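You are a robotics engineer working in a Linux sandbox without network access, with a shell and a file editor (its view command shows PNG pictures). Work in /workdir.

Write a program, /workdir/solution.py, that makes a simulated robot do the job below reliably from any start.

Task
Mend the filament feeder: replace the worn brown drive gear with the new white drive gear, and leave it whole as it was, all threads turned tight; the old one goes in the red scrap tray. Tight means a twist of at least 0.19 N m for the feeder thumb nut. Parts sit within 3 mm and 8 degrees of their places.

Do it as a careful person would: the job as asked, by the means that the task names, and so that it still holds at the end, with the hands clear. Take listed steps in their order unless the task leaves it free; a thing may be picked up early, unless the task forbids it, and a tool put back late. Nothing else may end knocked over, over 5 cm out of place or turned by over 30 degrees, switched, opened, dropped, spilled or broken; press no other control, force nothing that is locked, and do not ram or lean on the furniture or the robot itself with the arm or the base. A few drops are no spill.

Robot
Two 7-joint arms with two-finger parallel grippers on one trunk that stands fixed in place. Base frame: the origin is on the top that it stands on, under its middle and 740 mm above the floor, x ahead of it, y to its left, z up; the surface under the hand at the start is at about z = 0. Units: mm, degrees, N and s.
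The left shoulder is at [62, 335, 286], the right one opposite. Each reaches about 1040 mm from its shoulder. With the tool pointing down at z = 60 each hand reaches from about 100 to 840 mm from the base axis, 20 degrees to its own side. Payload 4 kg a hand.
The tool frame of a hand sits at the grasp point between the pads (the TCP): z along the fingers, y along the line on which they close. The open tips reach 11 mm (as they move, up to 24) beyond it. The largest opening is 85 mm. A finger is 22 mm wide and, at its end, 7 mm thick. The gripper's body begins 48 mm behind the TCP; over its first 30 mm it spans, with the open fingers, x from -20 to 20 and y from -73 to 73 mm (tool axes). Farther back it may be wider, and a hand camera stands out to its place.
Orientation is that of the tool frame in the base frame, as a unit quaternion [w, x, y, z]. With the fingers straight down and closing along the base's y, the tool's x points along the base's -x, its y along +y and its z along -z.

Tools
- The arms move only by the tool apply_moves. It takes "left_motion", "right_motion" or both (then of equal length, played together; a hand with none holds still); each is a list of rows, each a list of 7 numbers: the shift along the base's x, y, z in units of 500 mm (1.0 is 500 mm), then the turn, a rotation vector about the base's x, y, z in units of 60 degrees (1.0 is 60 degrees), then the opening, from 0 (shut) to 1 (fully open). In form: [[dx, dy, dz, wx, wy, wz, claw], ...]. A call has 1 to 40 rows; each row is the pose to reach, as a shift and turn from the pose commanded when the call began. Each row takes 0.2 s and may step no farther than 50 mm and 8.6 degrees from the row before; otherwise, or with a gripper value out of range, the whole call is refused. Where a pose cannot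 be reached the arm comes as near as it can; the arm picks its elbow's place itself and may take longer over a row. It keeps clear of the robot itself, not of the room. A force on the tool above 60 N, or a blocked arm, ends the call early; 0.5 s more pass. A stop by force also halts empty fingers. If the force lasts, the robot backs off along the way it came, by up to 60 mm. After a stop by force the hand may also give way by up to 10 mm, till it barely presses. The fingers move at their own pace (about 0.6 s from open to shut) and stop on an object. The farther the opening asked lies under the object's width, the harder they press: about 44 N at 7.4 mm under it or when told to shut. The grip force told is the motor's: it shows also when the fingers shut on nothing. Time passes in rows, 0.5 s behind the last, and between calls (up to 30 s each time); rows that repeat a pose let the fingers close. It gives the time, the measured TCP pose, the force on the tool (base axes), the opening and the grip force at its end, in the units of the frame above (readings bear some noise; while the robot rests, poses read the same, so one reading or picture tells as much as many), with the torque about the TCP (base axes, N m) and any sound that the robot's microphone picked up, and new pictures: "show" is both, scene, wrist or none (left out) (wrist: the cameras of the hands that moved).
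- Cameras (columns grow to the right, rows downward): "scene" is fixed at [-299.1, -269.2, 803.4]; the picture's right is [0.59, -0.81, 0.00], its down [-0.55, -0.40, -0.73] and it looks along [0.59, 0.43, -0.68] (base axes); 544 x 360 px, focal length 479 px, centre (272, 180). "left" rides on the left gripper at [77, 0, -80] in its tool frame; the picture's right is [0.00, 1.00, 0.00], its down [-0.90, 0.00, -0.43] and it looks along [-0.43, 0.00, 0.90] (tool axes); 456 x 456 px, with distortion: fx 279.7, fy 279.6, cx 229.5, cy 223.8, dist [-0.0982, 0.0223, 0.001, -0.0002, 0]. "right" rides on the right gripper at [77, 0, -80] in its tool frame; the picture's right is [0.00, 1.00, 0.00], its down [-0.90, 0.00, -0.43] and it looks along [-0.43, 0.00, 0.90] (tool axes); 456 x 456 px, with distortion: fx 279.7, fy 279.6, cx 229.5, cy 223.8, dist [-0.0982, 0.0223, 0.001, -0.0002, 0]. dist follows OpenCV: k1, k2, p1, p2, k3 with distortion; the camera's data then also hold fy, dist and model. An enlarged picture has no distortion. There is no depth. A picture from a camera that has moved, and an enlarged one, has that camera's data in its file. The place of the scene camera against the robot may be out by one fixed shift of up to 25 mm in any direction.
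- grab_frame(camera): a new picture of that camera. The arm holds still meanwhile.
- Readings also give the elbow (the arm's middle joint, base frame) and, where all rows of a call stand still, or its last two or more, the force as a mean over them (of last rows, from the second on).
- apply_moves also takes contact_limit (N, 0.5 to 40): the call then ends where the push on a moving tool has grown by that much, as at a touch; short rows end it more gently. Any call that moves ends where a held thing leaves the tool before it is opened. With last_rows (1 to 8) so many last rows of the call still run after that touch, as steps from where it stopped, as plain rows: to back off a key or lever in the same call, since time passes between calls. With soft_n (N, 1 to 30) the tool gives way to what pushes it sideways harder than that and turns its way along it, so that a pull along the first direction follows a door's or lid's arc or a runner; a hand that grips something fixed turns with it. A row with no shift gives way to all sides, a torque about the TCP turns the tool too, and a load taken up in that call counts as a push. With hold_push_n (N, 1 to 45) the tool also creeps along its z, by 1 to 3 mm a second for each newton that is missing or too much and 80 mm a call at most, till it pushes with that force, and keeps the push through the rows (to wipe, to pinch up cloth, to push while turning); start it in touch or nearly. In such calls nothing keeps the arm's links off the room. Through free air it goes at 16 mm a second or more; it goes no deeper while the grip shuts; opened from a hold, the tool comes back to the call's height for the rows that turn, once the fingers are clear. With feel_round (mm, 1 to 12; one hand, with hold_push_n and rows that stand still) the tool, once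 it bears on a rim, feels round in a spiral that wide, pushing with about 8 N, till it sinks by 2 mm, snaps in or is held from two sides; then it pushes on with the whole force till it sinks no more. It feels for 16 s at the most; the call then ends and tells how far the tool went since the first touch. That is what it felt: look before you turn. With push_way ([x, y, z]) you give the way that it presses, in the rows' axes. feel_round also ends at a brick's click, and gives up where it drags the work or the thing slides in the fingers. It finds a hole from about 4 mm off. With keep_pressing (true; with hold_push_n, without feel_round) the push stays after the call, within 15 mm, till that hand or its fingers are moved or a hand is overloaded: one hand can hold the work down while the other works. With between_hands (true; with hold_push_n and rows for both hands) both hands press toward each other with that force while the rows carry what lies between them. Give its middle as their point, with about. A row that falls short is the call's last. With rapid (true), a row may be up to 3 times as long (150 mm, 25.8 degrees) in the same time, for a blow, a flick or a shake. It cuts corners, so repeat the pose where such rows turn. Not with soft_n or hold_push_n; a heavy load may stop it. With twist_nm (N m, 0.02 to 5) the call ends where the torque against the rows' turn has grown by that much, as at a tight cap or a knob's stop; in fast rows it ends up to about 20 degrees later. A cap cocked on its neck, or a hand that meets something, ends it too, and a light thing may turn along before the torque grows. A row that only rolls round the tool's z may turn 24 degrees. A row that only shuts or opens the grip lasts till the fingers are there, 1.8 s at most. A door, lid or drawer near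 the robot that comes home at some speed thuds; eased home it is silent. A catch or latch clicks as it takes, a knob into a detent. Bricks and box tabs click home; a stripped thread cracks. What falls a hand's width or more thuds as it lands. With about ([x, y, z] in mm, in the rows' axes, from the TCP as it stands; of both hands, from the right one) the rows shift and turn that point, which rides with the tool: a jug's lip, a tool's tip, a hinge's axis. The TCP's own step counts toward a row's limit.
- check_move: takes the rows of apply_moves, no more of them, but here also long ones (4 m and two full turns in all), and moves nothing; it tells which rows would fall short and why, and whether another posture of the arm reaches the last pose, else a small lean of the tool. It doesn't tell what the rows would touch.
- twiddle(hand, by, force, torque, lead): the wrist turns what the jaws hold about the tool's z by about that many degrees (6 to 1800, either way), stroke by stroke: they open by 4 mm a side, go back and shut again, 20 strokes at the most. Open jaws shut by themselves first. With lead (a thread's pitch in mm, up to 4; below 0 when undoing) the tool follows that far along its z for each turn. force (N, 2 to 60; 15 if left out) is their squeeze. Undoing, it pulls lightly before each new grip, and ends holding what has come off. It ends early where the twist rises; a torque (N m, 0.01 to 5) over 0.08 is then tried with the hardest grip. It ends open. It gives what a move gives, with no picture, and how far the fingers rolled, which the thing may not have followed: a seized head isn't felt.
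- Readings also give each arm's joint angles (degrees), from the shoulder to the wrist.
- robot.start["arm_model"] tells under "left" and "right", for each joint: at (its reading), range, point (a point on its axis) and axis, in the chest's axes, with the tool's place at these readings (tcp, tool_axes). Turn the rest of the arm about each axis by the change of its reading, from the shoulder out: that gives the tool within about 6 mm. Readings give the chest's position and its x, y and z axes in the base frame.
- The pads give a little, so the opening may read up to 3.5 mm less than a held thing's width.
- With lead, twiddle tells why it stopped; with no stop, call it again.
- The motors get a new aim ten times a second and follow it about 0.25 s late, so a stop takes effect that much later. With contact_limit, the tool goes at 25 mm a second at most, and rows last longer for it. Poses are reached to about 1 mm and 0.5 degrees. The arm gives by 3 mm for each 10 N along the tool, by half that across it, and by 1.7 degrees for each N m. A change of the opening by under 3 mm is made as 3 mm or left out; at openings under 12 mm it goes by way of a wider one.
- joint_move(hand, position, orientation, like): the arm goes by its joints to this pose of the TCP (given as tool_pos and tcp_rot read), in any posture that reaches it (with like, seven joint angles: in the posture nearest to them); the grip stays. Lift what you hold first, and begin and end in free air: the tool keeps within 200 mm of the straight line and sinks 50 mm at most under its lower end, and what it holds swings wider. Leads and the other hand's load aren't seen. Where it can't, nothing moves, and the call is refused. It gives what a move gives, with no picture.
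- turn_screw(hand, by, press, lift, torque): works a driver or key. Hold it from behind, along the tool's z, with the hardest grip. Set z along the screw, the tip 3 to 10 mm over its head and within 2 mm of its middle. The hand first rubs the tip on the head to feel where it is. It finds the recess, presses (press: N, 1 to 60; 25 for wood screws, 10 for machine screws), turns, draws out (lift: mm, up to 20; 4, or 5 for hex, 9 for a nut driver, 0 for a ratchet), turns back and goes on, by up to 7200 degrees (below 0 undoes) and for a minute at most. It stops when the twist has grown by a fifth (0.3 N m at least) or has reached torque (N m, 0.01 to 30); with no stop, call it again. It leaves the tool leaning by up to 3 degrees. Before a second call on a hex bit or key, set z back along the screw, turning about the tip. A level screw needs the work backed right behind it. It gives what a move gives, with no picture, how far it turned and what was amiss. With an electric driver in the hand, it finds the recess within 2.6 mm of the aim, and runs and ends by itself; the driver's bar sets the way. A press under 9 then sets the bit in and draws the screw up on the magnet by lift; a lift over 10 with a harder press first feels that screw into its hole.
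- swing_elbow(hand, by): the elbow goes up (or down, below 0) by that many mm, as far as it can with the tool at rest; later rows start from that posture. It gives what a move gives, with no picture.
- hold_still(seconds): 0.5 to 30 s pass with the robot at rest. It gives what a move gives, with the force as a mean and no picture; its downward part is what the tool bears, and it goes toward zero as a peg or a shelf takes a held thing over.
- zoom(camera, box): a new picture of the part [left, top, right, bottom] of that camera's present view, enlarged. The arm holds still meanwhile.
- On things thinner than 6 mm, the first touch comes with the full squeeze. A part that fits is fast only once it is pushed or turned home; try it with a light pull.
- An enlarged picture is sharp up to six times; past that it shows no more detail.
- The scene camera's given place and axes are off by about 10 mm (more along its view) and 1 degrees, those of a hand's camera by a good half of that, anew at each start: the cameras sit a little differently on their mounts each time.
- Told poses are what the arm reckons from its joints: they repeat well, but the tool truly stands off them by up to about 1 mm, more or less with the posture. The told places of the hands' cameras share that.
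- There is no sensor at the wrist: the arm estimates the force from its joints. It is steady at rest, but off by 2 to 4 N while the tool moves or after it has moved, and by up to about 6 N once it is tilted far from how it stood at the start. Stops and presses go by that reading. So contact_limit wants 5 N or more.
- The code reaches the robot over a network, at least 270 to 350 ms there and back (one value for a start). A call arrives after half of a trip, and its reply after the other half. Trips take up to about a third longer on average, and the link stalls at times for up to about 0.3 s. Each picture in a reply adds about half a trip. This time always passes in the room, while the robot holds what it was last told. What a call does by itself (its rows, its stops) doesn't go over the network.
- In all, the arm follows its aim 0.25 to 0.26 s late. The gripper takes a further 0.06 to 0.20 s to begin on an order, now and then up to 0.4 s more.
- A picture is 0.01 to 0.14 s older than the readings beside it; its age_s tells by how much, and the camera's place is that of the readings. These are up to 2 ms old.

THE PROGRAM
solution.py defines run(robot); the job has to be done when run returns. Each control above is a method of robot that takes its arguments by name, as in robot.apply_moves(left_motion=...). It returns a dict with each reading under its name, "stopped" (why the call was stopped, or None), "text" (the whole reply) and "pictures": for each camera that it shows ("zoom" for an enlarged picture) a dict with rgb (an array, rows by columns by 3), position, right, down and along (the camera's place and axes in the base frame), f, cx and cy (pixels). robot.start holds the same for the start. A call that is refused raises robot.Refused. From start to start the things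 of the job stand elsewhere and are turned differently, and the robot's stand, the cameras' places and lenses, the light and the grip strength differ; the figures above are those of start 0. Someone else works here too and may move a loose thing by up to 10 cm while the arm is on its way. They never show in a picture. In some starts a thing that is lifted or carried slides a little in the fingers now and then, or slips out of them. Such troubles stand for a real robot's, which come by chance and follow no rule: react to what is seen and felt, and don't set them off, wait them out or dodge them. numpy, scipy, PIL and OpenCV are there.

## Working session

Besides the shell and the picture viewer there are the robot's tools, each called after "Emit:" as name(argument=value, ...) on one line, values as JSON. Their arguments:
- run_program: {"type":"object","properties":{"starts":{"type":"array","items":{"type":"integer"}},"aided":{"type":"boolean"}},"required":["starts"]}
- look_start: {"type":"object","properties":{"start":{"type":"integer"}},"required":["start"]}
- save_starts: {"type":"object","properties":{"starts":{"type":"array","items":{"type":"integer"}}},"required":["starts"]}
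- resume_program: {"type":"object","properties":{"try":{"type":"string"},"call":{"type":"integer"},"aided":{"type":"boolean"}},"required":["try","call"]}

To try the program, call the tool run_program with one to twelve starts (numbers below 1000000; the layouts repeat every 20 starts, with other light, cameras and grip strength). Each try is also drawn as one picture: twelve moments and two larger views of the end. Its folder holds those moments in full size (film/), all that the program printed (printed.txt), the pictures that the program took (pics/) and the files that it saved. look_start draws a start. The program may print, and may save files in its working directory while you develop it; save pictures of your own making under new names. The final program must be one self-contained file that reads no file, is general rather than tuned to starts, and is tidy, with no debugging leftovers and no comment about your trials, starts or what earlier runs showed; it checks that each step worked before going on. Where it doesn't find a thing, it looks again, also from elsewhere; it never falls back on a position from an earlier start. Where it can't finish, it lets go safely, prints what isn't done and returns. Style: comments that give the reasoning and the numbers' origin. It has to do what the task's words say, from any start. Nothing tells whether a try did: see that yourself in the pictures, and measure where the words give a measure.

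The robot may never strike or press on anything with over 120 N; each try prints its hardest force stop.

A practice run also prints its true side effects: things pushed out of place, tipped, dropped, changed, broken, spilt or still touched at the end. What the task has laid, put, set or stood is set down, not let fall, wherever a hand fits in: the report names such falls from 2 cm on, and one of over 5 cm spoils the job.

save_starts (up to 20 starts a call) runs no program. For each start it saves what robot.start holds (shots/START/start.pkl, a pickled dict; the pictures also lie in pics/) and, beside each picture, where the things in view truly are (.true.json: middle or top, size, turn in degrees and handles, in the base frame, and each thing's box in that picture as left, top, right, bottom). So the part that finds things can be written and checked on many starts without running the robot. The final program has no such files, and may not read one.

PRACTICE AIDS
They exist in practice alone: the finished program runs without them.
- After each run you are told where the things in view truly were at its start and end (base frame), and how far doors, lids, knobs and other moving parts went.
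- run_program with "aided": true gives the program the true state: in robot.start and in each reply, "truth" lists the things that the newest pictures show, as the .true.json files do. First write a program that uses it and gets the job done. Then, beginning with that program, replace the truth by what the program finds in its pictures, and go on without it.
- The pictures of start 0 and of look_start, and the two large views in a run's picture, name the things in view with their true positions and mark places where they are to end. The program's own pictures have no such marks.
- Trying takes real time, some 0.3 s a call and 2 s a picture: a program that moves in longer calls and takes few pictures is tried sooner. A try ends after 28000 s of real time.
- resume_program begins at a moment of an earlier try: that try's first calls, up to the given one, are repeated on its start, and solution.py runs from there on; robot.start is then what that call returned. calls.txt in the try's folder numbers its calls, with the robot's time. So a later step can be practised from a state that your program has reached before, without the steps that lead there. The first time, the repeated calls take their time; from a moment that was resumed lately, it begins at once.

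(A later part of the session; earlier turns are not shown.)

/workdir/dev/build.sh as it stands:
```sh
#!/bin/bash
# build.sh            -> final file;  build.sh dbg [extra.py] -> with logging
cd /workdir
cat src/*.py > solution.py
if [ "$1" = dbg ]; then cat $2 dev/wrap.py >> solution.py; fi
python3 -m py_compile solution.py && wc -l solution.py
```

```bash
cd /workdir && dev/build.sh dbg && cat dev/wrap.py | head -120 && cat src/i_job.py
```

```text
1939 solution.py


# ---- development logging only (never part of the final file) ----
import pickle as _pk, traceback as _tb, functools as _ft
_log = open('log.txt', 'w'); _S = {'depth': 0, 'truth': {}, 'robot': None, 'clock': 0, 'n': 0, 'pics': []}
def L(*a):
    _log.write('%7.1f c%03d ' % (_S['clock'], _S['n']) + '  ' * _S['depth'] + ' '.join(str(x) for x in a) + '\n'); _log.flush()
def _f(x):
    if isinstance(x, Thing): return x.name
    if isinstance(x, np.ndarray): return str(np.round(x, 2).tolist()) if x.size <= 6 else 'R(h%.1f t%.1f)' % (heading(x[:, 0]), tilt(x)) if x.shape == (3, 3) else '..'
    if isinstance(x, (float, np.floating)): return '%.2f' % x
    if isinstance(x, tuple): return '(' + ' '.join(_f(y) for y in x) + ')'
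    if isinstance(x, (int, str, bool, np.bool_, type(None))): return str(x)
    return '.'
class _Spy:
    def __init__(s, r): s._r = r; s.start = r.start; s.Refused = r.Refused
    def __getattr__(s, name):
        def call(**kw):
            r = getattr(s._r, name)(**kw); _S['n'] += 1
            _S['clock'] = r.get('clock', _S['clock'])
            if 'truth' in r and r.get('pictures'): _S['truth'] = r['truth']
            if r.get('pictures'): _S['pics'].append((_S['n'], {k: {a: b for a, b in p.items()} for k, p in r['pictures'].items()}, r.get('truth')))
            extra = [l for l in r['text'].split('\n') if l.startswith(('heard', 'stopped', 'fingers rolled'))]
            if name == 'check_move' and 'every row' not in r['text']: L('check:', r['text'][:160].replace('\n', ' '))
            if name in ('swing_elbow',): L(name, r.get('right_tool_pos'), r.get('right_joint angles'))
            if name == 'twiddle' or extra or 'hold_push_n' in kw:
                L(name, {k: v for k, v in kw.items() if 'motion' not in k}, r.get('right_tool_pos'), 'w', r.get('right_gripper_width'), 'F', r.get('right_ft_force'), 'T', r.get('right_wrist_torque'), [e[:110] for e in extra if 'as much as was asked' not in e] or 'touch')
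            return r
        return call
_KEY = {'feed wheel': 'wheel', 'gear cover': 'cover', 'thrust bearing': 'bearing', 'brown drive gear': 'brown', 'white drive gear': 'white', 'scrap tray': 'scrap'}
def _true(thing):
    k = _KEY.get(thing.name, 'nut')
    return ' TRUE ' + str([(t['centre'], t['yaw'], t.get('tilt')) for t in _S['truth'] if k in t['name'] and 'centre' in t]) if _S['truth'] else ''
def _trace(cls, name, after=None, quiet=False):
    f = getattr(cls, name)
    @_ft.wraps(f)
    def g(self, *a, **k):
        if not quiet: L(name, *[_f(x) for x in a]); _S['depth'] += 1
        try: r = f(self, *a, **k)
        except Trouble as t:
            if not getattr(t, 'said', 0): L('TROUBLE', t); t.said = 1
            raise
        finally:
            if not quiet: _S['depth'] -= 1
        if after: L('=', name, after(self, r, *a))
        return r
    setattr(cls, name, g)
_fit = fit_pose
def fit_pose(shape, views, *a, **k):
    r = _fit(shape, views, *a, **k); _S['match'] = r[0]; _S.setdefault('matches', []).append(round(r[0], 2)); return r
def _ms():
    m = _S.get('matches'); _S['matches'] = []; return str(m)
for _n in ('take_off', 'put_on', 'scrap', 'get_ready', 'free_hand', 'locate', 'search', 'lift', 'press', 'survey', 'set_down', 'ease_bearing', 'see_lying'): _trace(Job, _n)
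_trace(Job, 'calibrate', lambda s, r: '%s mount %s feeder %s %.2f' % (r, _f(s.camera.mount), _f(s.feeder_place), s.feeder_heading), True)
_any = any_pose
def any_pose(shape, views, near):
    import time; t = time.time(); r = _any(shape, views, near); L('any_pose %.1fs near %s' % (time.time() - t, _f(near)))
    _S.setdefault('any', []).append((_S['n'], [k for k, v in globals().items() if v is shape][0], [(v.picture, v.mount.copy()) for v in views], near, _S['truth'])); return r
_trace(Job, 'accept', lambda s, r, t, v, m, p, R: '%s %s m%.2f mid %s %s' % (r, t.name, m, _f(p + R @ t.shape.middle), _f(R)) + _true(t) + _ms()[:0], True)
def _inhand(s):
    k = _KEY.get(s.held.name, 'nut'); mid = s.held_pose()[0] + s.held_pose()[1] @ s.held.shape.middle
    c = [t for t in _S['truth'] if k in t['name'] and 'centre' in t]
    if not c: return ''
    t = min(c, key=lambda t: np.linalg.norm(np.array(t['centre']) - mid))
    return ' TRUEHOLD %s tilt %s' % (np.round((np.array(t['centre']) - s.arm.position) @ s.arm.rotation, 1).tolist(), t.get('tilt'))
_trace(Job, 'measure_hold', lambda s, r: '%s %s %s mid %s lean %.1f w %.1f F %.0f m0 %.2f' % (r, s.held.name, _ms(), _f(s.hold_position + s.hold_rotation @ s.held.shape.middle), s.hold_lean, s.arm.width, s.arm.read('grasp_force'), s.camera.mount[0]) + _inhand(s), True)
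_trace(Job, 'grip', lambda s, r, p: 'post %s' % _f(p.post.place), True)
_trace(Job, 'slide_on', lambda s, r, p: 'foot %s' % _f(s.held_pose()[0]))
_trace(Job, 'travel', lambda s, r, *a: _f(r) + ' J ' + str(s.arm.read('joint angles').round().tolist()), True)
_acc = Job.accept
def _accept(self, *a):
    r = _acc(self, *a); _S['matches'] = []; return r
Job.accept = _accept
_trace(Camera, 'whole', lambda s, r: '%s %s' % (_f(s.arm.position), s.arm.read('joint angles').round().tolist()), True)
_STATES = {}
_co = Job.carry_out
def _carry(self, step, arguments):
    k = _S['k'] = _S.get('k', -1) + 1
    if _RESUME:
        st = _pk.loads(__import__('zlib').decompress(__import__('base64').b64decode(_RESUME)))
        if k < st['k']: return
        if k == st['k']:
            _S['n'] = st['n']; self.fixed, self.feeder_place, self.feeder_heading, self.camera.mount, self.arm.opening = st['job']
            for t, (d, p) in zip(self.things, st['things']):
                t.__dict__.update(d)
                if p: t.post.__dict__.update(p)
    L('STEP', k)
    _STATES[k] = _pk.dumps({'k': k, 'n': _S['n'], 'cam': ({a: b for a, b in self.camera.data.items()}, self.camera.offset, self.camera.axes),
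        'job': (self.fixed, self.feeder_place, self.feeder_heading, self.camera.mount, self.arm.opening),
        'things': [({a: b for a, b in t.__dict__.items() if a in ('position', 'rotation', 'mounted', 'dropped')}, t.post.__dict__ if hasattr(t, 'post') else None) for t in self.things]})
    return _co(self, step, arguments)
Job.carry_out = _carry
_RESUME = globals().get('_RESUME')
if _RESUME:
    def _cam(self, arm):
        self.arm = arm; self.mount = np.zeros(6)
        self.data, self.offset, self.axes = _pk.loads(__import__('zlib').decompress(__import__('base64').b64decode(_RESUME)))['cam']
    Camera.__init__ = _cam
    def _arm(self, robot, side):
        self.robot, self.side, self.reading, self.opening, self.heard = robot, side, robot.start, WIDEST, ''
        self.foot = np.add(robot.start['chest position'], _FOOT[side])
    Arm.__init__ = _arm
_run = run
def run(robot):
    try:
        _run(_Spy(robot))
    except Exception:
        L(_tb.format_exc()); print(_tb.format_exc()[-100:])
    L('end')
    _pk.dump(_S.get('any', []), open('any.pkl', 'wb'))
    _pk.dump(_STATES, open('states.pkl', 'wb'))
    _pk.dump(_S['pics'], open('pics.pkl', 'wb'))


# ---------------------------------------------------------------------------
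# The job
# ---------------------------------------------------------------------------

PITCH = 1.0  # of the M6 studs
# The twist reading scatters by 0.1 N m and a nut keeps some 0.03 N m less than the
# wrist felt, so 0.45 N m is safely over the 0.19 asked for; the thread bears 0.65.
SNUG, TIGHT = 0.3, 0.45
# A look from above gives a mounted part's height to about 2.5 mm. One that has hung
# up on teeth, a stud or a shaft's end is 6 mm high and more.
HIGH = 4.5


class Job(Handling):

    def __init__(self, robot):
        super().__init__(robot)
        gear_shaft = Post(-20, 78)
        self.wheel = Part('feed wheel', WHEEL, 'yellow', Post(20, 98), rest=85, seat=84, width=32, tips=6)
        self.nuts = [Part(f'thumb nut by the {end}', NUT, 'black', Post(station, 86), rest=85.5, seat=79, width=24.5, tips=4)
                     for end, station in (('wheel', 72), ('gear', -72))]
        self.cover = Part('gear cover', COVER, 'orange', Post(0, 98), rest=74, seat=74, width=40, tips=1.5)
        self.bearing = Part('thrust bearing', BEARING, 'dark red', gear_shaft, rest=75.5, seat=66, width=22, tips=1.5)
        self.old_gear, self.new_gear = (
            Part(f'{colour} drive gear', GEAR, colour, gear_shaft, rest=34, seat=34, width=19, tips=24)
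            for colour in ('brown', 'white'))
        self.tray = Thing('scrap tray', TRAY, 'red')
        self.things = [self.wheel, *self.nuts, self.cover, self.bearing, self.old_gear, self.new_gear, self.tray]

    def steps(self):
        """The leaflet's order: strip the feeder from the top down, and build it up again."""
        kept = [self.wheel, *self.nuts, self.cover, self.bearing]
        return ([('find the feeder, the new gear and the tray', self.get_ready, ())]
                + [(f'take off the {part.name}', self.take_off, (part,)) for part in kept]
                + [('put the old gear in the tray', self.scrap, ())]
                + [(f'fit the {part.name}', self.put_on, (part,)) for part in [self.new_gear, *reversed(kept)]]
                + [('see that the old gear is still in the tray', self.scrap, ())])

    def get_ready(self):
        # The idle hand waits high up and out to its side.
        self.other_arm.rise(400)
        self.other_arm.move(at_height(self.other_arm.foot + [270, 230, 0], 400))
        views = self.find_feeder()
        for part in (self.wheel, *self.nuts, self.cover, self.bearing, self.old_gear):
            part.post.place = self.on_feeder(part.post.station, 0)
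            part.position, part.rotation = at_height(part.post.place, part.seat), turn('z', self.feeder_heading)
            part.mounted = True
        for thing in (self.new_gear, self.tray):
            if not self.search(thing, views, []):
                self.locate(thing)

    # ----- Taking apart -----

    def unscrew(self, nut):
        """Turns the gripped nut off its stud, about six turns, and ends holding it."""
        self.held = None
        for _ in range(10):
            if 'still held' in self.arm.twiddle(by=-1800, force=15, lead=-PITCH):
                # The hand has followed the nut up, so it sits as it was gripped.
                self.held = nut
                return
            self.follow_nut(nut)
        raise Trouble(f'the {nut.name} does not come off')

    def follow_nut(self, nut):
        """Sees how far a nut has gone and sets the open fingers round it again, as they may have slipped."""
        self.arm.set_fingers(nut.width + 20)
        if not self.see_mounted(nut, approach=False):
            raise Trouble(f'the {nut.name} is not on its stud')
        self.arm.move(nut.position + (nut.tips + finger_reach(nut.width)) * UP, lean=0, step=SLOW_STEP, tolerance=0.7)

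    def ease_bearing(self):
        """Pushes the bearing up its shaft with the old gear, until it lies loose on the shaft's end.

        Its fit takes up to 25 N, all that the pads hold on steel; on the gear's teeth they hold twice that.
        """
        gear, bearing, across = self.old_gear, self.bearing, 2 * self.old_gear.shape.radius
        # The tips go no lower than the teeth, 14 mm over the gear's foot: filament fittings lie below.
        teeth = gear.position + (14 + finger_reach(across)) * UP
        self.travel([(teeth, self.feeder_heading + turned, 0.0) for turned in (0, 180)], WIDEST, without=gear, above=25)
        self.lower(teeth, 'the fingers met something before they were round the old gear')
        self.arm.set_fingers(0)
        if abs(self.arm.width - across) > 3.5:
            raise Trouble('the fingers did not get the old gear')
        loose = bearing.post.top - 0.5
        # The arm gives by 1 mm for each 2 N or so; 1.5 mm at a time, it pulls 45 N at the most.
        for _ in range(22):
            if self.arm.position[2] - teeth[2] > loose - bearing.seat:
                break
            self.arm.nudge(1.5 * UP)
        self.arm.move(teeth, step=2)
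        self.arm.set_fingers(WIDEST)
        if not self.see_mounted(bearing) or bearing.position[2] < loose - 3:
            raise Trouble('the bearing does not come loose')
        bearing.position[2] = loose

    def take_off(self, part):
        self.stand_up(part)
        # One that has slipped out of the fingers may lie on the feeder.
        if part.position[2] > 0:
            if part is self.bearing and part.mounted and part.position[2] < part.rest - 1:
                self.ease_bearing()
            self.reach_round(part)
            self.grip(part)
            if part.shape is NUT and part.mounted:
                self.unscrew(part)
            self.lift()
            self.put_aside()

    def is_scrapped(self):
        gear, tray = self.old_gear, self.tray
        self.locate(gear)
        if gear.mounted:
            return False
        self.locate(tray)
        # Between the tray's walls the gear's middle has 26 by 16 mm of play each way; the pictures add 4.
        along, across, _ = abs((gear.middle - tray.position) @ tray.rotation)
        return along < 30 and across < 20 and gear.bulk()[:, 2].min() < TRAY_FLOOR + 5

    def scrap(self):
        gear = self.old_gear
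        if self.is_scrapped():
            return
        if gear.tipped:
            self.stand_up(gear)
        self.pick_up(gear)
        self.locate(self.tray)
        # Close to the arm's foot the hand only gets down with the wrist leaning outward.
        floor = at_height(self.tray.position, TRAY_FLOOR)
        inward = heading(self.arm.foot - floor)
        self.set_down((floor, bearing, -tipped * math.cos(math.radians(bearing - inward)))
                      for tipped in (0, 9, 18) for bearing in self.bearings())
        if not self.is_scrapped():
            raise Trouble('the old gear is not in the tray')

    # ----- Putting together -----

    def check_square(self, part):
        """The hand makes up for a swing and for some sliding, but a nut has to turn about the tool's own axis."""
        lean, offset = (3, 2.5) if part.shape is NUT else (20, 15)
        if abs(self.hold_lean) > lean or abs(self.hold_position[0]) > offset:
            raise Trouble(f'the {part.name} sits askew in the fingers')

    def slide_on(self, part):
        """Lowers the held part onto its post until a light push takes it no farther."""
        post, rest = part.post, at_height(part.post.place, part.rest)
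        first = self.feeder_heading if post.bearing is None else post.bearing
        bearings = [first, first + 180] if part.shape.boxes else self.bearings(first)
        self.check_square(part)
        _, bearing, _ = self.travel([self.carrying_pose(rest, bearing) for bearing in bearings],
                                    above=post.top - part.rest + 12)
        if not self.measure_hold():
            raise Trouble(f'the {part.name} has slid too far in the fingers')
        self.check_square(part)
        # The shafts' chamfers take up about 1 mm. If it sits on a shaft's end all the same, it is
        # tried a little to each side; if it stops lower down, on teeth or studs, a little turned.
        asides = [radius * turn('z', angle)[:, 0] for radius in (1.0, 2.0) for angle in range(0, 360, 60)]
        turns = [0.6, -0.6, 1.2, -1.2] if part.shape.boxes else [4, -4, 8, -8]
        aside, turned, foot = np.zeros(3), 0.0, post.top
        # The height is felt to about 1.5 mm; a part with a long way down is allowed twice that.
        down = part.rest + (3 if post.top - part.rest > 6 else 1.5)
        if part is self.bearing:
            # It may stop on the chamfer, from where pressing takes it on; tried aside, it would tip in the fingers.
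            down = post.top + 1
        while True:
            self.arm.move(*self.carrying_pose(at_height(rest, foot + 2.5) + aside, bearing + turned),
                          step=SLOW_STEP, tolerance=0.4)
            # The second, firmer push lets a chamfer draw the hand over.
            for limit, step in ((TOUCH, 3), (14, 1.5)):
                self.arm.feel(self.carrying_pose(rest + aside - 10 * UP, bearing)[0], limit=limit, step=step)
                foot = self.held_pose()[0][2]
                if foot < down and (part is not self.bearing or limit > TOUCH):
                    part.mounted = True
                    return
            if foot < post.top - 3 and turns:
                turned = turns.pop(0)
            elif asides and foot >= post.top - 3:
                aside = asides.pop(0)
            else:
                raise Trouble(f'the {part.name} does not go on')

    def press(self, part, force):
        """Presses on a part with the fingertips, which straddle the shaft, and feels how high it then is."""
        reach = part.shape.height + finger_reach(0)
        over = at_height(part.position, max(part.position[2] + reach, part.post.top + finger_reach(0)) + 1)
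        self.travel([(over, bearing, 0.0) for bearing in self.bearings()], 13, without=part, above=10)
        self.arm.feel(at_height(over, part.seat + reach - 3))
        self.arm.push(force, 2.4)
        part.position[2] = self.arm.position[2] - reach
        self.arm.rise(over[2] + 10, 10)

    def press_home(self, part):
        """Push fits take 5 to 45 N. The wheel goes its last millimetre with a snap."""
        for force in (30, 45, 45):
            self.press(part, force)
            high = part.position[2] - part.seat
            # Touch tells the height to about 0.7 mm.
            if high < 1.5 and (force == 45 or ('snap' in self.arm.heard if part is self.wheel else high < 0.5)):
                return
        raise Trouble(f'the {part.name} does not go home')

    def screw_on(self, nut):
        """Runs a nut down until the twist rises with the nut on the cover, then tightens it."""
        rounds_down = jams = 0
        for _ in range(10):
            rose = 'rose' in self.arm.twiddle(by=900, force=15, lead=PITCH, torque=SNUG)
            self.follow_nut(nut)
            # It has 6 mm to go, and the picture gives its height to about 1.5 mm.
            if nut.position[2] < nut.seat + 2.5:
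                rounds_down += 1
                # Fingers too weak for the twist asked slip instead. The hardest grip slips at 0.35 N m
                # and more, so five turns after the nut was seen down it is tight even without a stop.
                surely = rounds_down > 2
                if rose or surely:
                    tight = 'rose' in self.arm.twiddle(by=90, force=60, lead=PITCH, torque=TIGHT)
                    self.follow_nut(nut)
                    if tight or surely:
                        return
            elif rose:
                jams += 1
                if jams % 2 == 0:
                    # Stiff for the second time and still high up: it has started askew and is backed off.
                    self.arm.twiddle(by=-720, force=15, lead=-PITCH)
                    self.follow_nut(nut)
        raise Trouble(f'the {nut.name} does not tighten')

    def see_on_feeder(self, part):
        if not self.see_mounted(part):
            raise Trouble(f'the {part.name} is not on the feeder')

    def put_on(self, part):
        self.stand_up(part)
        self.arm.heard = ''
        pressed = part in (self.bearing, self.wheel)
        if not part.mounted or part.position[2] > part.rest + HIGH:
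            self.pick_up(part)
            self.slide_on(part)
            if part.shape is NUT:
                part.position, self.held = self.held_pose()[0], None
            else:
                self.let_go()
        elif part.shape is NUT:
            self.reach_round(part)
        if part.shape is NUT:
            self.screw_on(part)
        elif pressed:
            felt = part.position[2]
            self.see_on_feeder(part)
            if part.position[2] < felt - HIGH:
                # A push fit does not sink by itself; one that has tipped can look like that.
                part.mounted, part.dropped = False, True
                raise Trouble(f'the {part.name} has tipped on its shaft')
            self.press_home(part)
        self.see_on_feeder(part)
        if part.position[2] > part.seat + HIGH:
            raise Trouble(f'the {part.name} is not down on its seat')

    # ----- When a step goes wrong -----

    def carry_out(self, step, arguments):
        """Each step starts with a look, so after trouble it can simply be begun again."""
        reason = None
        for _ in range(8):
            try:
                if reason:
                    self.free_hand()
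                return step(*arguments)
            except Trouble as trouble:
                reason = trouble
        raise reason

    def withdraw(self):
        """Leaves the hand empty and clear of everything."""
        for _ in range(3):
            try:
                self.free_hand()
                return self.arm.rise(300)
            except Trouble as trouble:
                print(f'While withdrawing: {trouble}.')


def run(robot):
    job = Job(robot)
    steps = job.steps()
    for done, (_, step, arguments) in enumerate(steps):
        try:
            job.carry_out(step, arguments)
        except (Trouble, robot.Refused) as trouble:
            print(f'Stopped: {trouble}. Not done: ' + '; '.join(name for name, _, _ in steps[done:]) + '.')
            break
    else:
        print('The feeder is mended and the old gear is in the scrap tray.')
    job.withdraw()
```

Emit:
run_program(starts=[185,196,186,187,188,189,190,191,192,193,194,197], aided=true)

```text
start 185: the program ran to its end; ended at 1505 s after 545 calls; force stops 0; side effects: none; picture: runs/029_start185/film.png
truly, at the start (base frame, mm): steel pinion middle [135.0, 70.0, 46.0], turned -72.0 degrees; new white drive gear middle [213.0, -134.0, 16.0], turned -152.0 degrees; orange gear cover middle [135.0, 50.0, 80.0], turned -90.0 degrees; feeder thumb nut middle [135.0, 122.0, 86.0], turned -90.0 degrees; feeder thumb nut middle [135.0, -22.0, 86.0], turned -90.0 degrees; yellow feed wheel middle [135.0, 70.0, 94.0], turned -90.0 degrees; worn brown drive gear middle [135.0, 30.0, 50.0], turned -90.0 degrees; red scrap tray inside top [250.0, -350.0, 4.0], turned -90.0 degrees; leaflet middle [492.0, -65.0, 133.0], turned -80.0 degrees; red scrap tray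 middle [250.0, -350.0, 14.0], turned -90.0 degrees
truly, at the end (base frame, mm): steel pinion middle [135.0, 70.0, 46.0], turned -70.0 degrees; new white drive gear middle [135.0, 29.0, 50.0], turned -152.0 degrees; orange gear cover middle [135.0, 50.0, 80.0], turned -90.0 degrees; feeder thumb nut middle [135.0, 122.0, 86.0], turned 65.0 degrees; feeder thumb nut middle [135.0, -22.0, 86.0], turned 73.0 degrees; yellow feed wheel middle [135.0, 70.0, 94.0], turned -89.0 degrees; worn brown drive gear middle [251.0, -350.0, 20.0], turned -152.0 degrees; red scrap tray inside top [250.0, -350.0, 4.0], turned -90.0 degrees; red scrap tray middle [250.0, -350.0, 14.0], turned -90.0 degrees; gear peg middle [130.0, -150.0, 9.0], turned -90.0 degrees
The feeder is mended and the old gear is in the scrap tray.

start 196: the program ran to its end; ended at 1533 s after 579 calls; force stops 0; side effects: none; picture: runs/029_start196/film.png
truly, at the start (base frame, mm): steel pinion middle [235.0, 70.0, 46.0], turned -72.0 degrees; new white drive gear middle [92.0, -124.0, 16.0], turned -34.0 degrees; orange gear cover middle [235.0, 50.0, 80.0], turned -90.0 degrees; feeder thumb nut middle [235.0, 122.0, 86.0], turned -90.0 degrees; feeder thumb nut middle [235.0, -22.0, 86.0], turned -90.0 degrees; yellow feed wheel middle [235.0, 70.0, 94.0], turned -90.0 degrees; worn brown drive gear middle [235.0, 30.0, 50.0], turned -90.0 degrees; red scrap tray inside top [350.0, -350.0, 4.0], turned -90.0 degrees; leaflet middle [578.0, 128.0, 133.0], turned -92.0 degrees; red scrap tray middle [350.0, -350.0, 14.0], turned -90.0 degrees; gear peg middle [230.0, -150.0, 9.0], turned -90.0 degrees
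truly, at the end (base frame, mm): steel pinion middle [235.0, 70.0, 46.0], turned -64.0 degrees; new white drive gear middle [235.0, 30.0, 50.0], turned -34.0 degrees; orange gear cover middle [235.0, 50.0, 80.0], turned -90.0 degrees; feeder thumb nut middle [235.0, 122.0, 86.0], turned 57.0 degrees; feeder thumb nut middle [235.0, -22.0, 86.0], turned 79.0 degrees; yellow feed wheel middle [235.0, 70.0, 94.0], turned -90.0 degrees; worn brown drive gear middle [351.0, -351.0, 20.0], turned -90.0 degrees; red scrap tray inside top [350.0, -350.0, 4.0], turned -90.0 degrees; red scrap tray middle [350.0, -350.0, 14.0], turned -90.0 degrees; gear peg middle [230.0, -150.0, 9.0], turned -90.0 degrees
The feeder is mended and the old gear is in the scrap tray.

start 186: the program ran to its end; ended at 1496 s after 532 calls; force stops 0; side effects: none; picture: runs/029_start186/film.png
truly, at the start (base frame, mm): new white drive gear middle [151.0, 2.0, 16.0], turned -85.0 degrees; orange gear cover middle [235.0, 150.0, 80.0], turned -90.0 degrees; feeder thumb nut middle [235.0, 222.0, 86.0], turned -90.0 degrees; feeder thumb nut middle [235.0, 78.0, 86.0], turned -90.0 degrees; yellow feed wheel middle [235.0, 170.0, 94.0], turned -90.0 degrees; worn brown drive gear middle [235.0, 130.0, 50.0], turned -90.0 degrees; red scrap tray inside top [350.0, -250.0, 4.0], turned -90.0 degrees; leaflet middle [544.0, 133.0, 133.0], turned -74.0 degrees; gear peg middle [230.0, -50.0, 9.0], turned -90.0 degrees; red scrap tray middle [350.0, -250.0, 14.0], turned -90.0 degrees
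truly, at the end (base frame, mm): new white drive gear middle [235.0, 130.0, 50.0], turned -81.0 degrees; orange gear cover middle [235.0, 150.0, 80.0], turned -90.0 degrees; feeder thumb nut middle [235.0, 222.0, 86.0], turned -101.0 degrees; feeder thumb nut middle [235.0, 78.0, 86.0], turned 63.0 degrees; yellow feed wheel middle [235.0, 170.0, 94.0], turned -92.0 degrees; worn brown drive gear middle [350.0, -250.0, 20.0], turned -89.0 degrees; red scrap tray inside top [350.0, -250.0, 4.0], turned -90.0 degrees; red scrap tray middle [350.0, -250.0, 14.0], turned -90.0 degrees; gear peg middle [230.0, -50.0, 9.0], turned -90.0 degrees
The feeder is mended and the old gear is in the scrap tray.

start 187: the program ran to its end; ended at 1417 s after 520 calls; force stops 0; side effects: none; picture: runs/029_start187/film.png
truly, at the start (base frame, mm): new white drive gear middle [347.0, -195.0, 16.0], turned 22.0 degrees; orange gear cover middle [235.0, 50.0, 80.0], turned -90.0 degrees; feeder thumb nut middle [235.0, 122.0, 86.0], turned -90.0 degrees; feeder thumb nut middle [235.0, -22.0, 86.0], turned -90.0 degrees; yellow feed wheel middle [235.0, 70.0, 94.0], turned -90.0 degrees; worn brown drive gear middle [235.0, 30.0, 50.0], turned -90.0 degrees; red scrap tray inside top [350.0, -350.0, 4.0], turned -90.0 degrees; leaflet middle [554.0, 103.0, 133.0], turned -109.0 degrees; red scrap tray middle [350.0, -350.0, 14.0], turned -90.0 degrees; gear peg middle [230.0, -150.0, 9.0], turned -90.0 degrees
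truly, at the end (base frame, mm): steel pinion middle [235.0, 70.0, 46.0], turned -54.0 degrees; new white drive gear middle [235.0, 29.0, 50.0], turned 21.0 degrees; orange gear cover middle [235.0, 50.0, 80.0], turned -90.0 degrees; feeder thumb nut middle [235.0, 122.0, 86.0], turned 65.0 degrees; feeder thumb nut middle [235.0, -22.0, 86.0], turned 76.0 degrees; yellow feed wheel middle [235.0, 70.0, 94.0], turned -90.0 degrees; worn brown drive gear middle [350.0, -350.0, 20.0], turned -93.0 degrees; red scrap tray inside top [350.0, -350.0, 4.0], turned -90.0 degrees; red scrap tray middle [350.0, -350.0, 14.0], turned -90.0 degrees; gear peg middle [230.0, -150.0, 9.0], turned -90.0 degrees
The feeder is mended and the old gear is in the scrap tray.

start 188: the program ran to its end; ended at 1579 s after 559 calls; force stops 0; side effects: none; picture: runs/029_start188/film.png
truly, at the start (base frame, mm): new white drive gear middle [135.0, -169.0, 16.0], turned -161.0 degrees; orange gear cover middle [235.0, 100.0, 80.0], turned -90.0 degrees; feeder thumb nut middle [235.0, 172.0, 86.0], turned -90.0 degrees; feeder thumb nut middle [235.0, 28.0, 86.0], turned -90.0 degrees; yellow feed wheel middle [235.0, 120.0, 94.0], turned -90.0 degrees; worn brown drive gear middle [235.0, 80.0, 50.0], turned -90.0 degrees; red scrap tray inside top [350.0, -300.0, 4.0], turned -90.0 degrees; leaflet middle [528.0, 18.0, 133.0], turned -104.0 degrees; gear peg middle [230.0, -100.0, 9.0], turned -90.0 degrees; red scrap tray middle [350.0, -300.0, 14.0], turned -90.0 degrees
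truly, at the end (base frame, mm): new white drive gear middle [235.0, 80.0, 50.0], turned -126.0 degrees; orange gear cover middle [235.0, 100.0, 80.0], turned -90.0 degrees; feeder thumb nut middle [235.0, 172.0, 86.0], turned -119.0 degrees; feeder thumb nut middle [235.0, 28.0, 86.0], turned 74.0 degrees; yellow feed wheel middle [235.0, 120.0, 94.0], turned -91.0 degrees; worn brown drive gear middle [350.0, -301.0, 20.0], turned -95.0 degrees; red scrap tray inside top [350.0, -300.0, 4.0], turned -90.0 degrees; red scrap tray middle [350.0, -300.0, 14.0], turned -90.0 degrees; gear peg middle [230.0, -100.0, 9.0], turned -90.0 degrees
The feeder is mended and the old gear is in the scrap tray.

start 189: the program ran to its end; ended at 2298 s after 2011 calls; force stops 0; side effects: none; picture: runs/029_start189/film.png
truly, at the start (base frame, mm): new white drive gear middle [369.0, 38.0, 16.0], turned -13.0 degrees; orange gear cover middle [235.0, 200.0, 80.0], turned -90.0 degrees; feeder thumb nut middle [235.0, 272.0, 86.0], turned -90.0 degrees; feeder thumb nut middle [235.0, 128.0, 86.0], turned -90.0 degrees; yellow feed wheel middle [235.0, 220.0, 94.0], turned -90.0 degrees; worn brown drive gear middle [235.0, 180.0, 50.0], turned -90.0 degrees; red scrap tray inside top [350.0, -200.0, 4.0], turned -90.0 degrees; gear peg middle [230.0, 0.0, 9.0], turned -90.0 degrees; leaflet middle [528.0, 311.0, 133.0], turned -90.0 degrees; red scrap tray middle [350.0, -200.0, 14.0], turned -90.0 degrees
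truly, at the end (base frame, mm): steel pinion middle [235.0, 220.0, 46.0], turned -72.0 degrees; new white drive gear middle [369.0, 38.0, 16.0], turned -13.0 degrees; orange gear cover middle [235.0, 200.0, 80.0], turned -90.0 degrees; feeder thumb nut middle [482.0, -126.0, 13.0], turned -177.0 degrees; feeder thumb nut middle [235.0, 128.0, 86.0], turned -90.0 degrees; yellow feed wheel middle [115.0, 164.0, 10.0], turned -80.0 degrees; worn brown drive gear middle [235.0, 180.0, 50.0], turned -90.0 degrees; red scrap tray inside top [350.0, -200.0, 4.0], turned -90.0 degrees; gear peg middle [230.0, 0.0, 9.0], turned -90.0 degrees; leaflet middle [528.0, 311.0, 133.0], turned -90.0 degrees
Stopped: the thumb nut by the wheel was not found. Not done: take off the thumb nut by the wheel; take off the thumb nut by the gear; take off the gear cover; take off the thrust bearing; put the old gear in the tray; fit the white drive gear; fit the thrust bearing; fit the gear cover; fit the thumb nut by the gear; fit the thumb nut by the wheel; fit the feed wheel; see that the old gear is still in the tray.

start 190: the program ran to its end; ended at 1637 s after 578 calls; force stops 0; side effects: none; picture: runs/029_start190/film.png
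truly, at the start (base frame, mm): new white drive gear middle [105.0, 29.0, 16.0], turned 107.0 degrees; orange gear cover middle [235.0, 150.0, 80.0], turned -90.0 degrees; feeder thumb nut middle [235.0, 222.0, 86.0], turned -90.0 degrees; feeder thumb nut middle [235.0, 78.0, 86.0], turned -90.0 degrees; yellow feed wheel middle [235.0, 170.0, 94.0], turned -90.0 degrees; worn brown drive gear middle [235.0, 130.0, 50.0], turned -90.0 degrees; red scrap tray inside top [350.0, -250.0, 4.0], turned -90.0 degrees; gear peg middle [230.0, -50.0, 9.0], turned -90.0 degrees; leaflet middle [602.0, 94.0, 133.0], turned -95.0 degrees; red scrap tray middle [350.0, -250.0, 14.0], turned -90.0 degrees
truly, at the end (base frame, mm): new white drive gear middle [235.0, 130.0, 50.0], turned -162.0 degrees; orange gear cover middle [235.0, 150.0, 80.0], turned -90.0 degrees; feeder thumb nut middle [235.0, 222.0, 86.0], turned -117.0 degrees; feeder thumb nut middle [235.0, 78.0, 86.0], turned 70.0 degrees; yellow feed wheel middle [235.0, 170.0, 94.0], turned -92.0 degrees; worn brown drive gear middle [351.0, -251.0, 20.0], turned -95.0 degrees; red scrap tray inside top [350.0, -250.0, 4.0], turned -90.0 degrees; red scrap tray middle [350.0, -250.0, 14.0], turned -90.0 degrees; gear peg middle [230.0, -50.0, 9.0], turned -90.0 degrees
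The feeder is mended and the old gear is in the scrap tray.

start 191: the program ran to its end; ended at 1503 s after 542 calls; force stops 0; side effects: none; picture: runs/029_start191/film.png
truly, at the start (base frame, mm): new white drive gear middle [223.0, 36.0, 16.0], turned 82.0 degrees; orange gear cover middle [235.0, 150.0, 80.0], turned -90.0 degrees; feeder thumb nut middle [235.0, 222.0, 86.0], turned -90.0 degrees; feeder thumb nut middle [235.0, 78.0, 86.0], turned -90.0 degrees; yellow feed wheel middle [235.0, 170.0, 94.0], turned -90.0 degrees; worn brown drive gear middle [235.0, 130.0, 50.0], turned -90.0 degrees; red scrap tray inside top [350.0, -250.0, 4.0], turned -90.0 degrees; leaflet middle [593.0, 65.0, 133.0], turned -77.0 degrees; gear peg middle [230.0, -50.0, 9.0], turned -90.0 degrees; red scrap tray middle [350.0, -250.0, 14.0], turned -90.0 degrees
truly, at the end (base frame, mm): new white drive gear middle [235.0, 129.0, 50.0], turned 79.0 degrees; orange gear cover middle [236.0, 150.0, 80.0], turned -90.0 degrees; feeder thumb nut middle [235.0, 222.0, 86.0], turned -111.0 degrees; feeder thumb nut middle [235.0, 78.0, 86.0], turned 79.0 degrees; yellow feed wheel middle [235.0, 170.0, 94.0], turned -90.0 degrees; worn brown drive gear middle [351.0, -250.0, 20.0], turned -90.0 degrees; red scrap tray inside top [350.0, -250.0, 4.0], turned -90.0 degrees; red scrap tray middle [350.0, -250.0, 14.0], turned -90.0 degrees; gear peg middle [230.0, -50.0, 9.0], turned -90.0 degrees
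The feeder is mended and the old gear is in the scrap tray.

start 192: the program ran to its end; ended at 1500 s after 540 calls; force stops 0; side effects: none; picture: runs/029_start192/film.png
truly, at the start (base frame, mm): new white drive gear middle [75.0, 191.0, 16.0], turned 67.0 degrees; orange gear cover middle [185.0, 150.0, 80.0], turned -90.0 degrees; feeder thumb nut middle [185.0, 222.0, 86.0], turned -90.0 degrees; feeder thumb nut middle [185.0, 78.0, 86.0], turned -90.0 degrees; yellow feed wheel middle [185.0, 170.0, 94.0], turned -90.0 degrees; worn brown drive gear middle [185.0, 130.0, 50.0], turned -90.0 degrees; red scrap tray inside top [300.0, -250.0, 4.0], turned -90.0 degrees; leaflet middle [489.0, 179.0, 133.0], turned -98.0 degrees; gear peg middle [180.0, -50.0, 9.0], turned -90.0 degrees; red scrap tray middle [300.0, -250.0, 14.0], turned -90.0 degrees
truly, at the end (base frame, mm): new white drive gear middle [185.0, 130.0, 50.0], turned -142.0 degrees; orange gear cover middle [185.0, 150.0, 80.0], turned -90.0 degrees; feeder thumb nut middle [185.0, 222.0, 86.0], turned -113.0 degrees; feeder thumb nut middle [185.0, 78.0, 86.0], turned 71.0 degrees; yellow feed wheel middle [185.0, 170.0, 94.0], turned -90.0 degrees; worn brown drive gear middle [299.0, -251.0, 20.0], turned -93.0 degrees; red scrap tray inside top [300.0, -250.0, 4.0], turned -90.0 degrees; red scrap tray middle [300.0, -250.0, 14.0], turned -90.0 degrees; gear peg middle [180.0, -50.0, 9.0], turned -90.0 degrees
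The feeder is mended and the old gear is in the scrap tray.

start 193: the program ran to its end; ended at 1556 s after 554 calls; force stops 0; side effects: none; picture: runs/029_start193/film.png
truly, at the start (base frame, mm): new white drive gear middle [107.0, 72.0, 16.0], turned -142.0 degrees; orange gear cover middle [235.0, 150.0, 80.0], turned -90.0 degrees; feeder thumb nut middle [235.0, 222.0, 86.0], turned -90.0 degrees; feeder thumb nut middle [235.0, 78.0, 86.0], turned -90.0 degrees; yellow feed wheel middle [235.0, 170.0, 94.0], turned -90.0 degrees; worn brown drive gear middle [235.0, 130.0, 50.0], turned -90.0 degrees; red scrap tray inside top [350.0, -250.0, 4.0], turned -90.0 degrees; leaflet middle [576.0, 273.0, 133.0], turned -83.0 degrees; gear peg middle [230.0, -50.0, 9.0], turned -90.0 degrees; red scrap tray middle [350.0, -250.0, 14.0], turned -90.0 degrees
truly, at the end (base frame, mm): new white drive gear middle [235.0, 130.0, 50.0], turned -78.0 degrees; orange gear cover middle [235.0, 150.0, 80.0], turned -90.0 degrees; feeder thumb nut middle [235.0, 222.0, 86.0], turned -114.0 degrees; feeder thumb nut middle [235.0, 78.0, 86.0], turned 74.0 degrees; yellow feed wheel middle [235.0, 170.0, 94.0], turned -94.0 degrees; worn brown drive gear middle [351.0, -250.0, 20.0], turned -91.0 degrees; red scrap tray inside top [350.0, -250.0, 4.0], turned -90.0 degrees; red scrap tray middle [350.0, -250.0, 14.0], turned -90.0 degrees; gear peg middle [230.0, -50.0, 9.0], turned -90.0 degrees
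The feeder is mended and the old gear is in the scrap tray.

start 194: the program ran to its end; ended at 1464 s after 517 calls; force stops 0; side effects: none; picture: runs/029_start194/film.png
truly, at the start (base frame, mm): orange gear cover middle [235.0, 150.0, 80.0], turned -90.0 degrees; feeder thumb nut middle [235.0, 222.0, 86.0], turned -90.0 degrees; feeder thumb nut middle [235.0, 78.0, 86.0], turned -90.0 degrees; yellow feed wheel middle [235.0, 170.0, 94.0], turned -90.0 degrees; worn brown drive gear middle [235.0, 130.0, 50.0], turned -90.0 degrees; red scrap tray inside top [350.0, -250.0, 4.0], turned -90.0 degrees; gear peg middle [230.0, -50.0, 9.0], turned -90.0 degrees; leaflet middle [619.0, 182.0, 133.0], turned -86.0 degrees; red scrap tray middle [350.0, -250.0, 14.0], turned -90.0 degrees
truly, at the end (base frame, mm): new white drive gear middle [235.0, 130.0, 50.0], turned -20.0 degrees; orange gear cover middle [236.0, 150.0, 80.0], turned -90.0 degrees; feeder thumb nut middle [235.0, 222.0, 86.0], turned -118.0 degrees; feeder thumb nut middle [235.0, 78.0, 86.0], turned 75.0 degrees; yellow feed wheel middle [235.0, 170.0, 94.0], turned -89.0 degrees; worn brown drive gear middle [350.0, -249.0, 20.0], turned -92.0 degrees; red scrap tray inside top [350.0, -250.0, 4.0], turned -90.0 degrees; red scrap tray middle [350.0, -250.0, 14.0], turned -90.0 degrees
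The feeder is mended and the old gear is in the scrap tray.

start 197: the program ran to its end; ended at 1471 s after 521 calls; force stops 0; side effects: none; picture: runs/029_start197/film.png
truly, at the start (base frame, mm): new white drive gear middle [277.0, 30.0, 16.0], turned 103.0 degrees; orange gear cover middle [185.0, 200.0, 80.0], turned -90.0 degrees; feeder thumb nut middle [185.0, 272.0, 86.0], turned -90.0 degrees; feeder thumb nut middle [185.0, 128.0, 86.0], turned -90.0 degrees; yellow feed wheel middle [185.0, 220.0, 94.0], turned -90.0 degrees; worn brown drive gear middle [185.0, 180.0, 50.0], turned -90.0 degrees; red scrap tray inside top [300.0, -200.0, 4.0], turned -90.0 degrees; leaflet middle [463.0, 156.0, 133.0], turned -80.0 degrees; gear peg middle [180.0, 0.0, 9.0], turned -90.0 degrees; red scrap tray middle [300.0, -200.0, 14.0], turned -90.0 degrees
truly, at the end (base frame, mm): new white drive gear middle [185.0, 179.0, 50.0], turned 102.0 degrees; orange gear cover middle [185.0, 200.0, 80.0], turned -90.0 degrees; feeder thumb nut middle [185.0, 272.0, 86.0], turned 67.0 degrees; feeder thumb nut middle [185.0, 128.0, 86.0], turned 82.0 degrees; yellow feed wheel middle [185.0, 220.0, 94.0], turned -92.0 degrees; worn brown drive gear middle [301.0, -201.0, 20.0], turned -90.0 degrees; red scrap tray inside top [300.0, -200.0, 4.0], turned -90.0 degrees; red scrap tray middle [300.0, -200.0, 14.0], turned -90.0 degrees; gear peg middle [180.0, 0.0, 9.0], turned -90.0 degrees
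The feeder is mended and the old gear is in the scrap tray.
```

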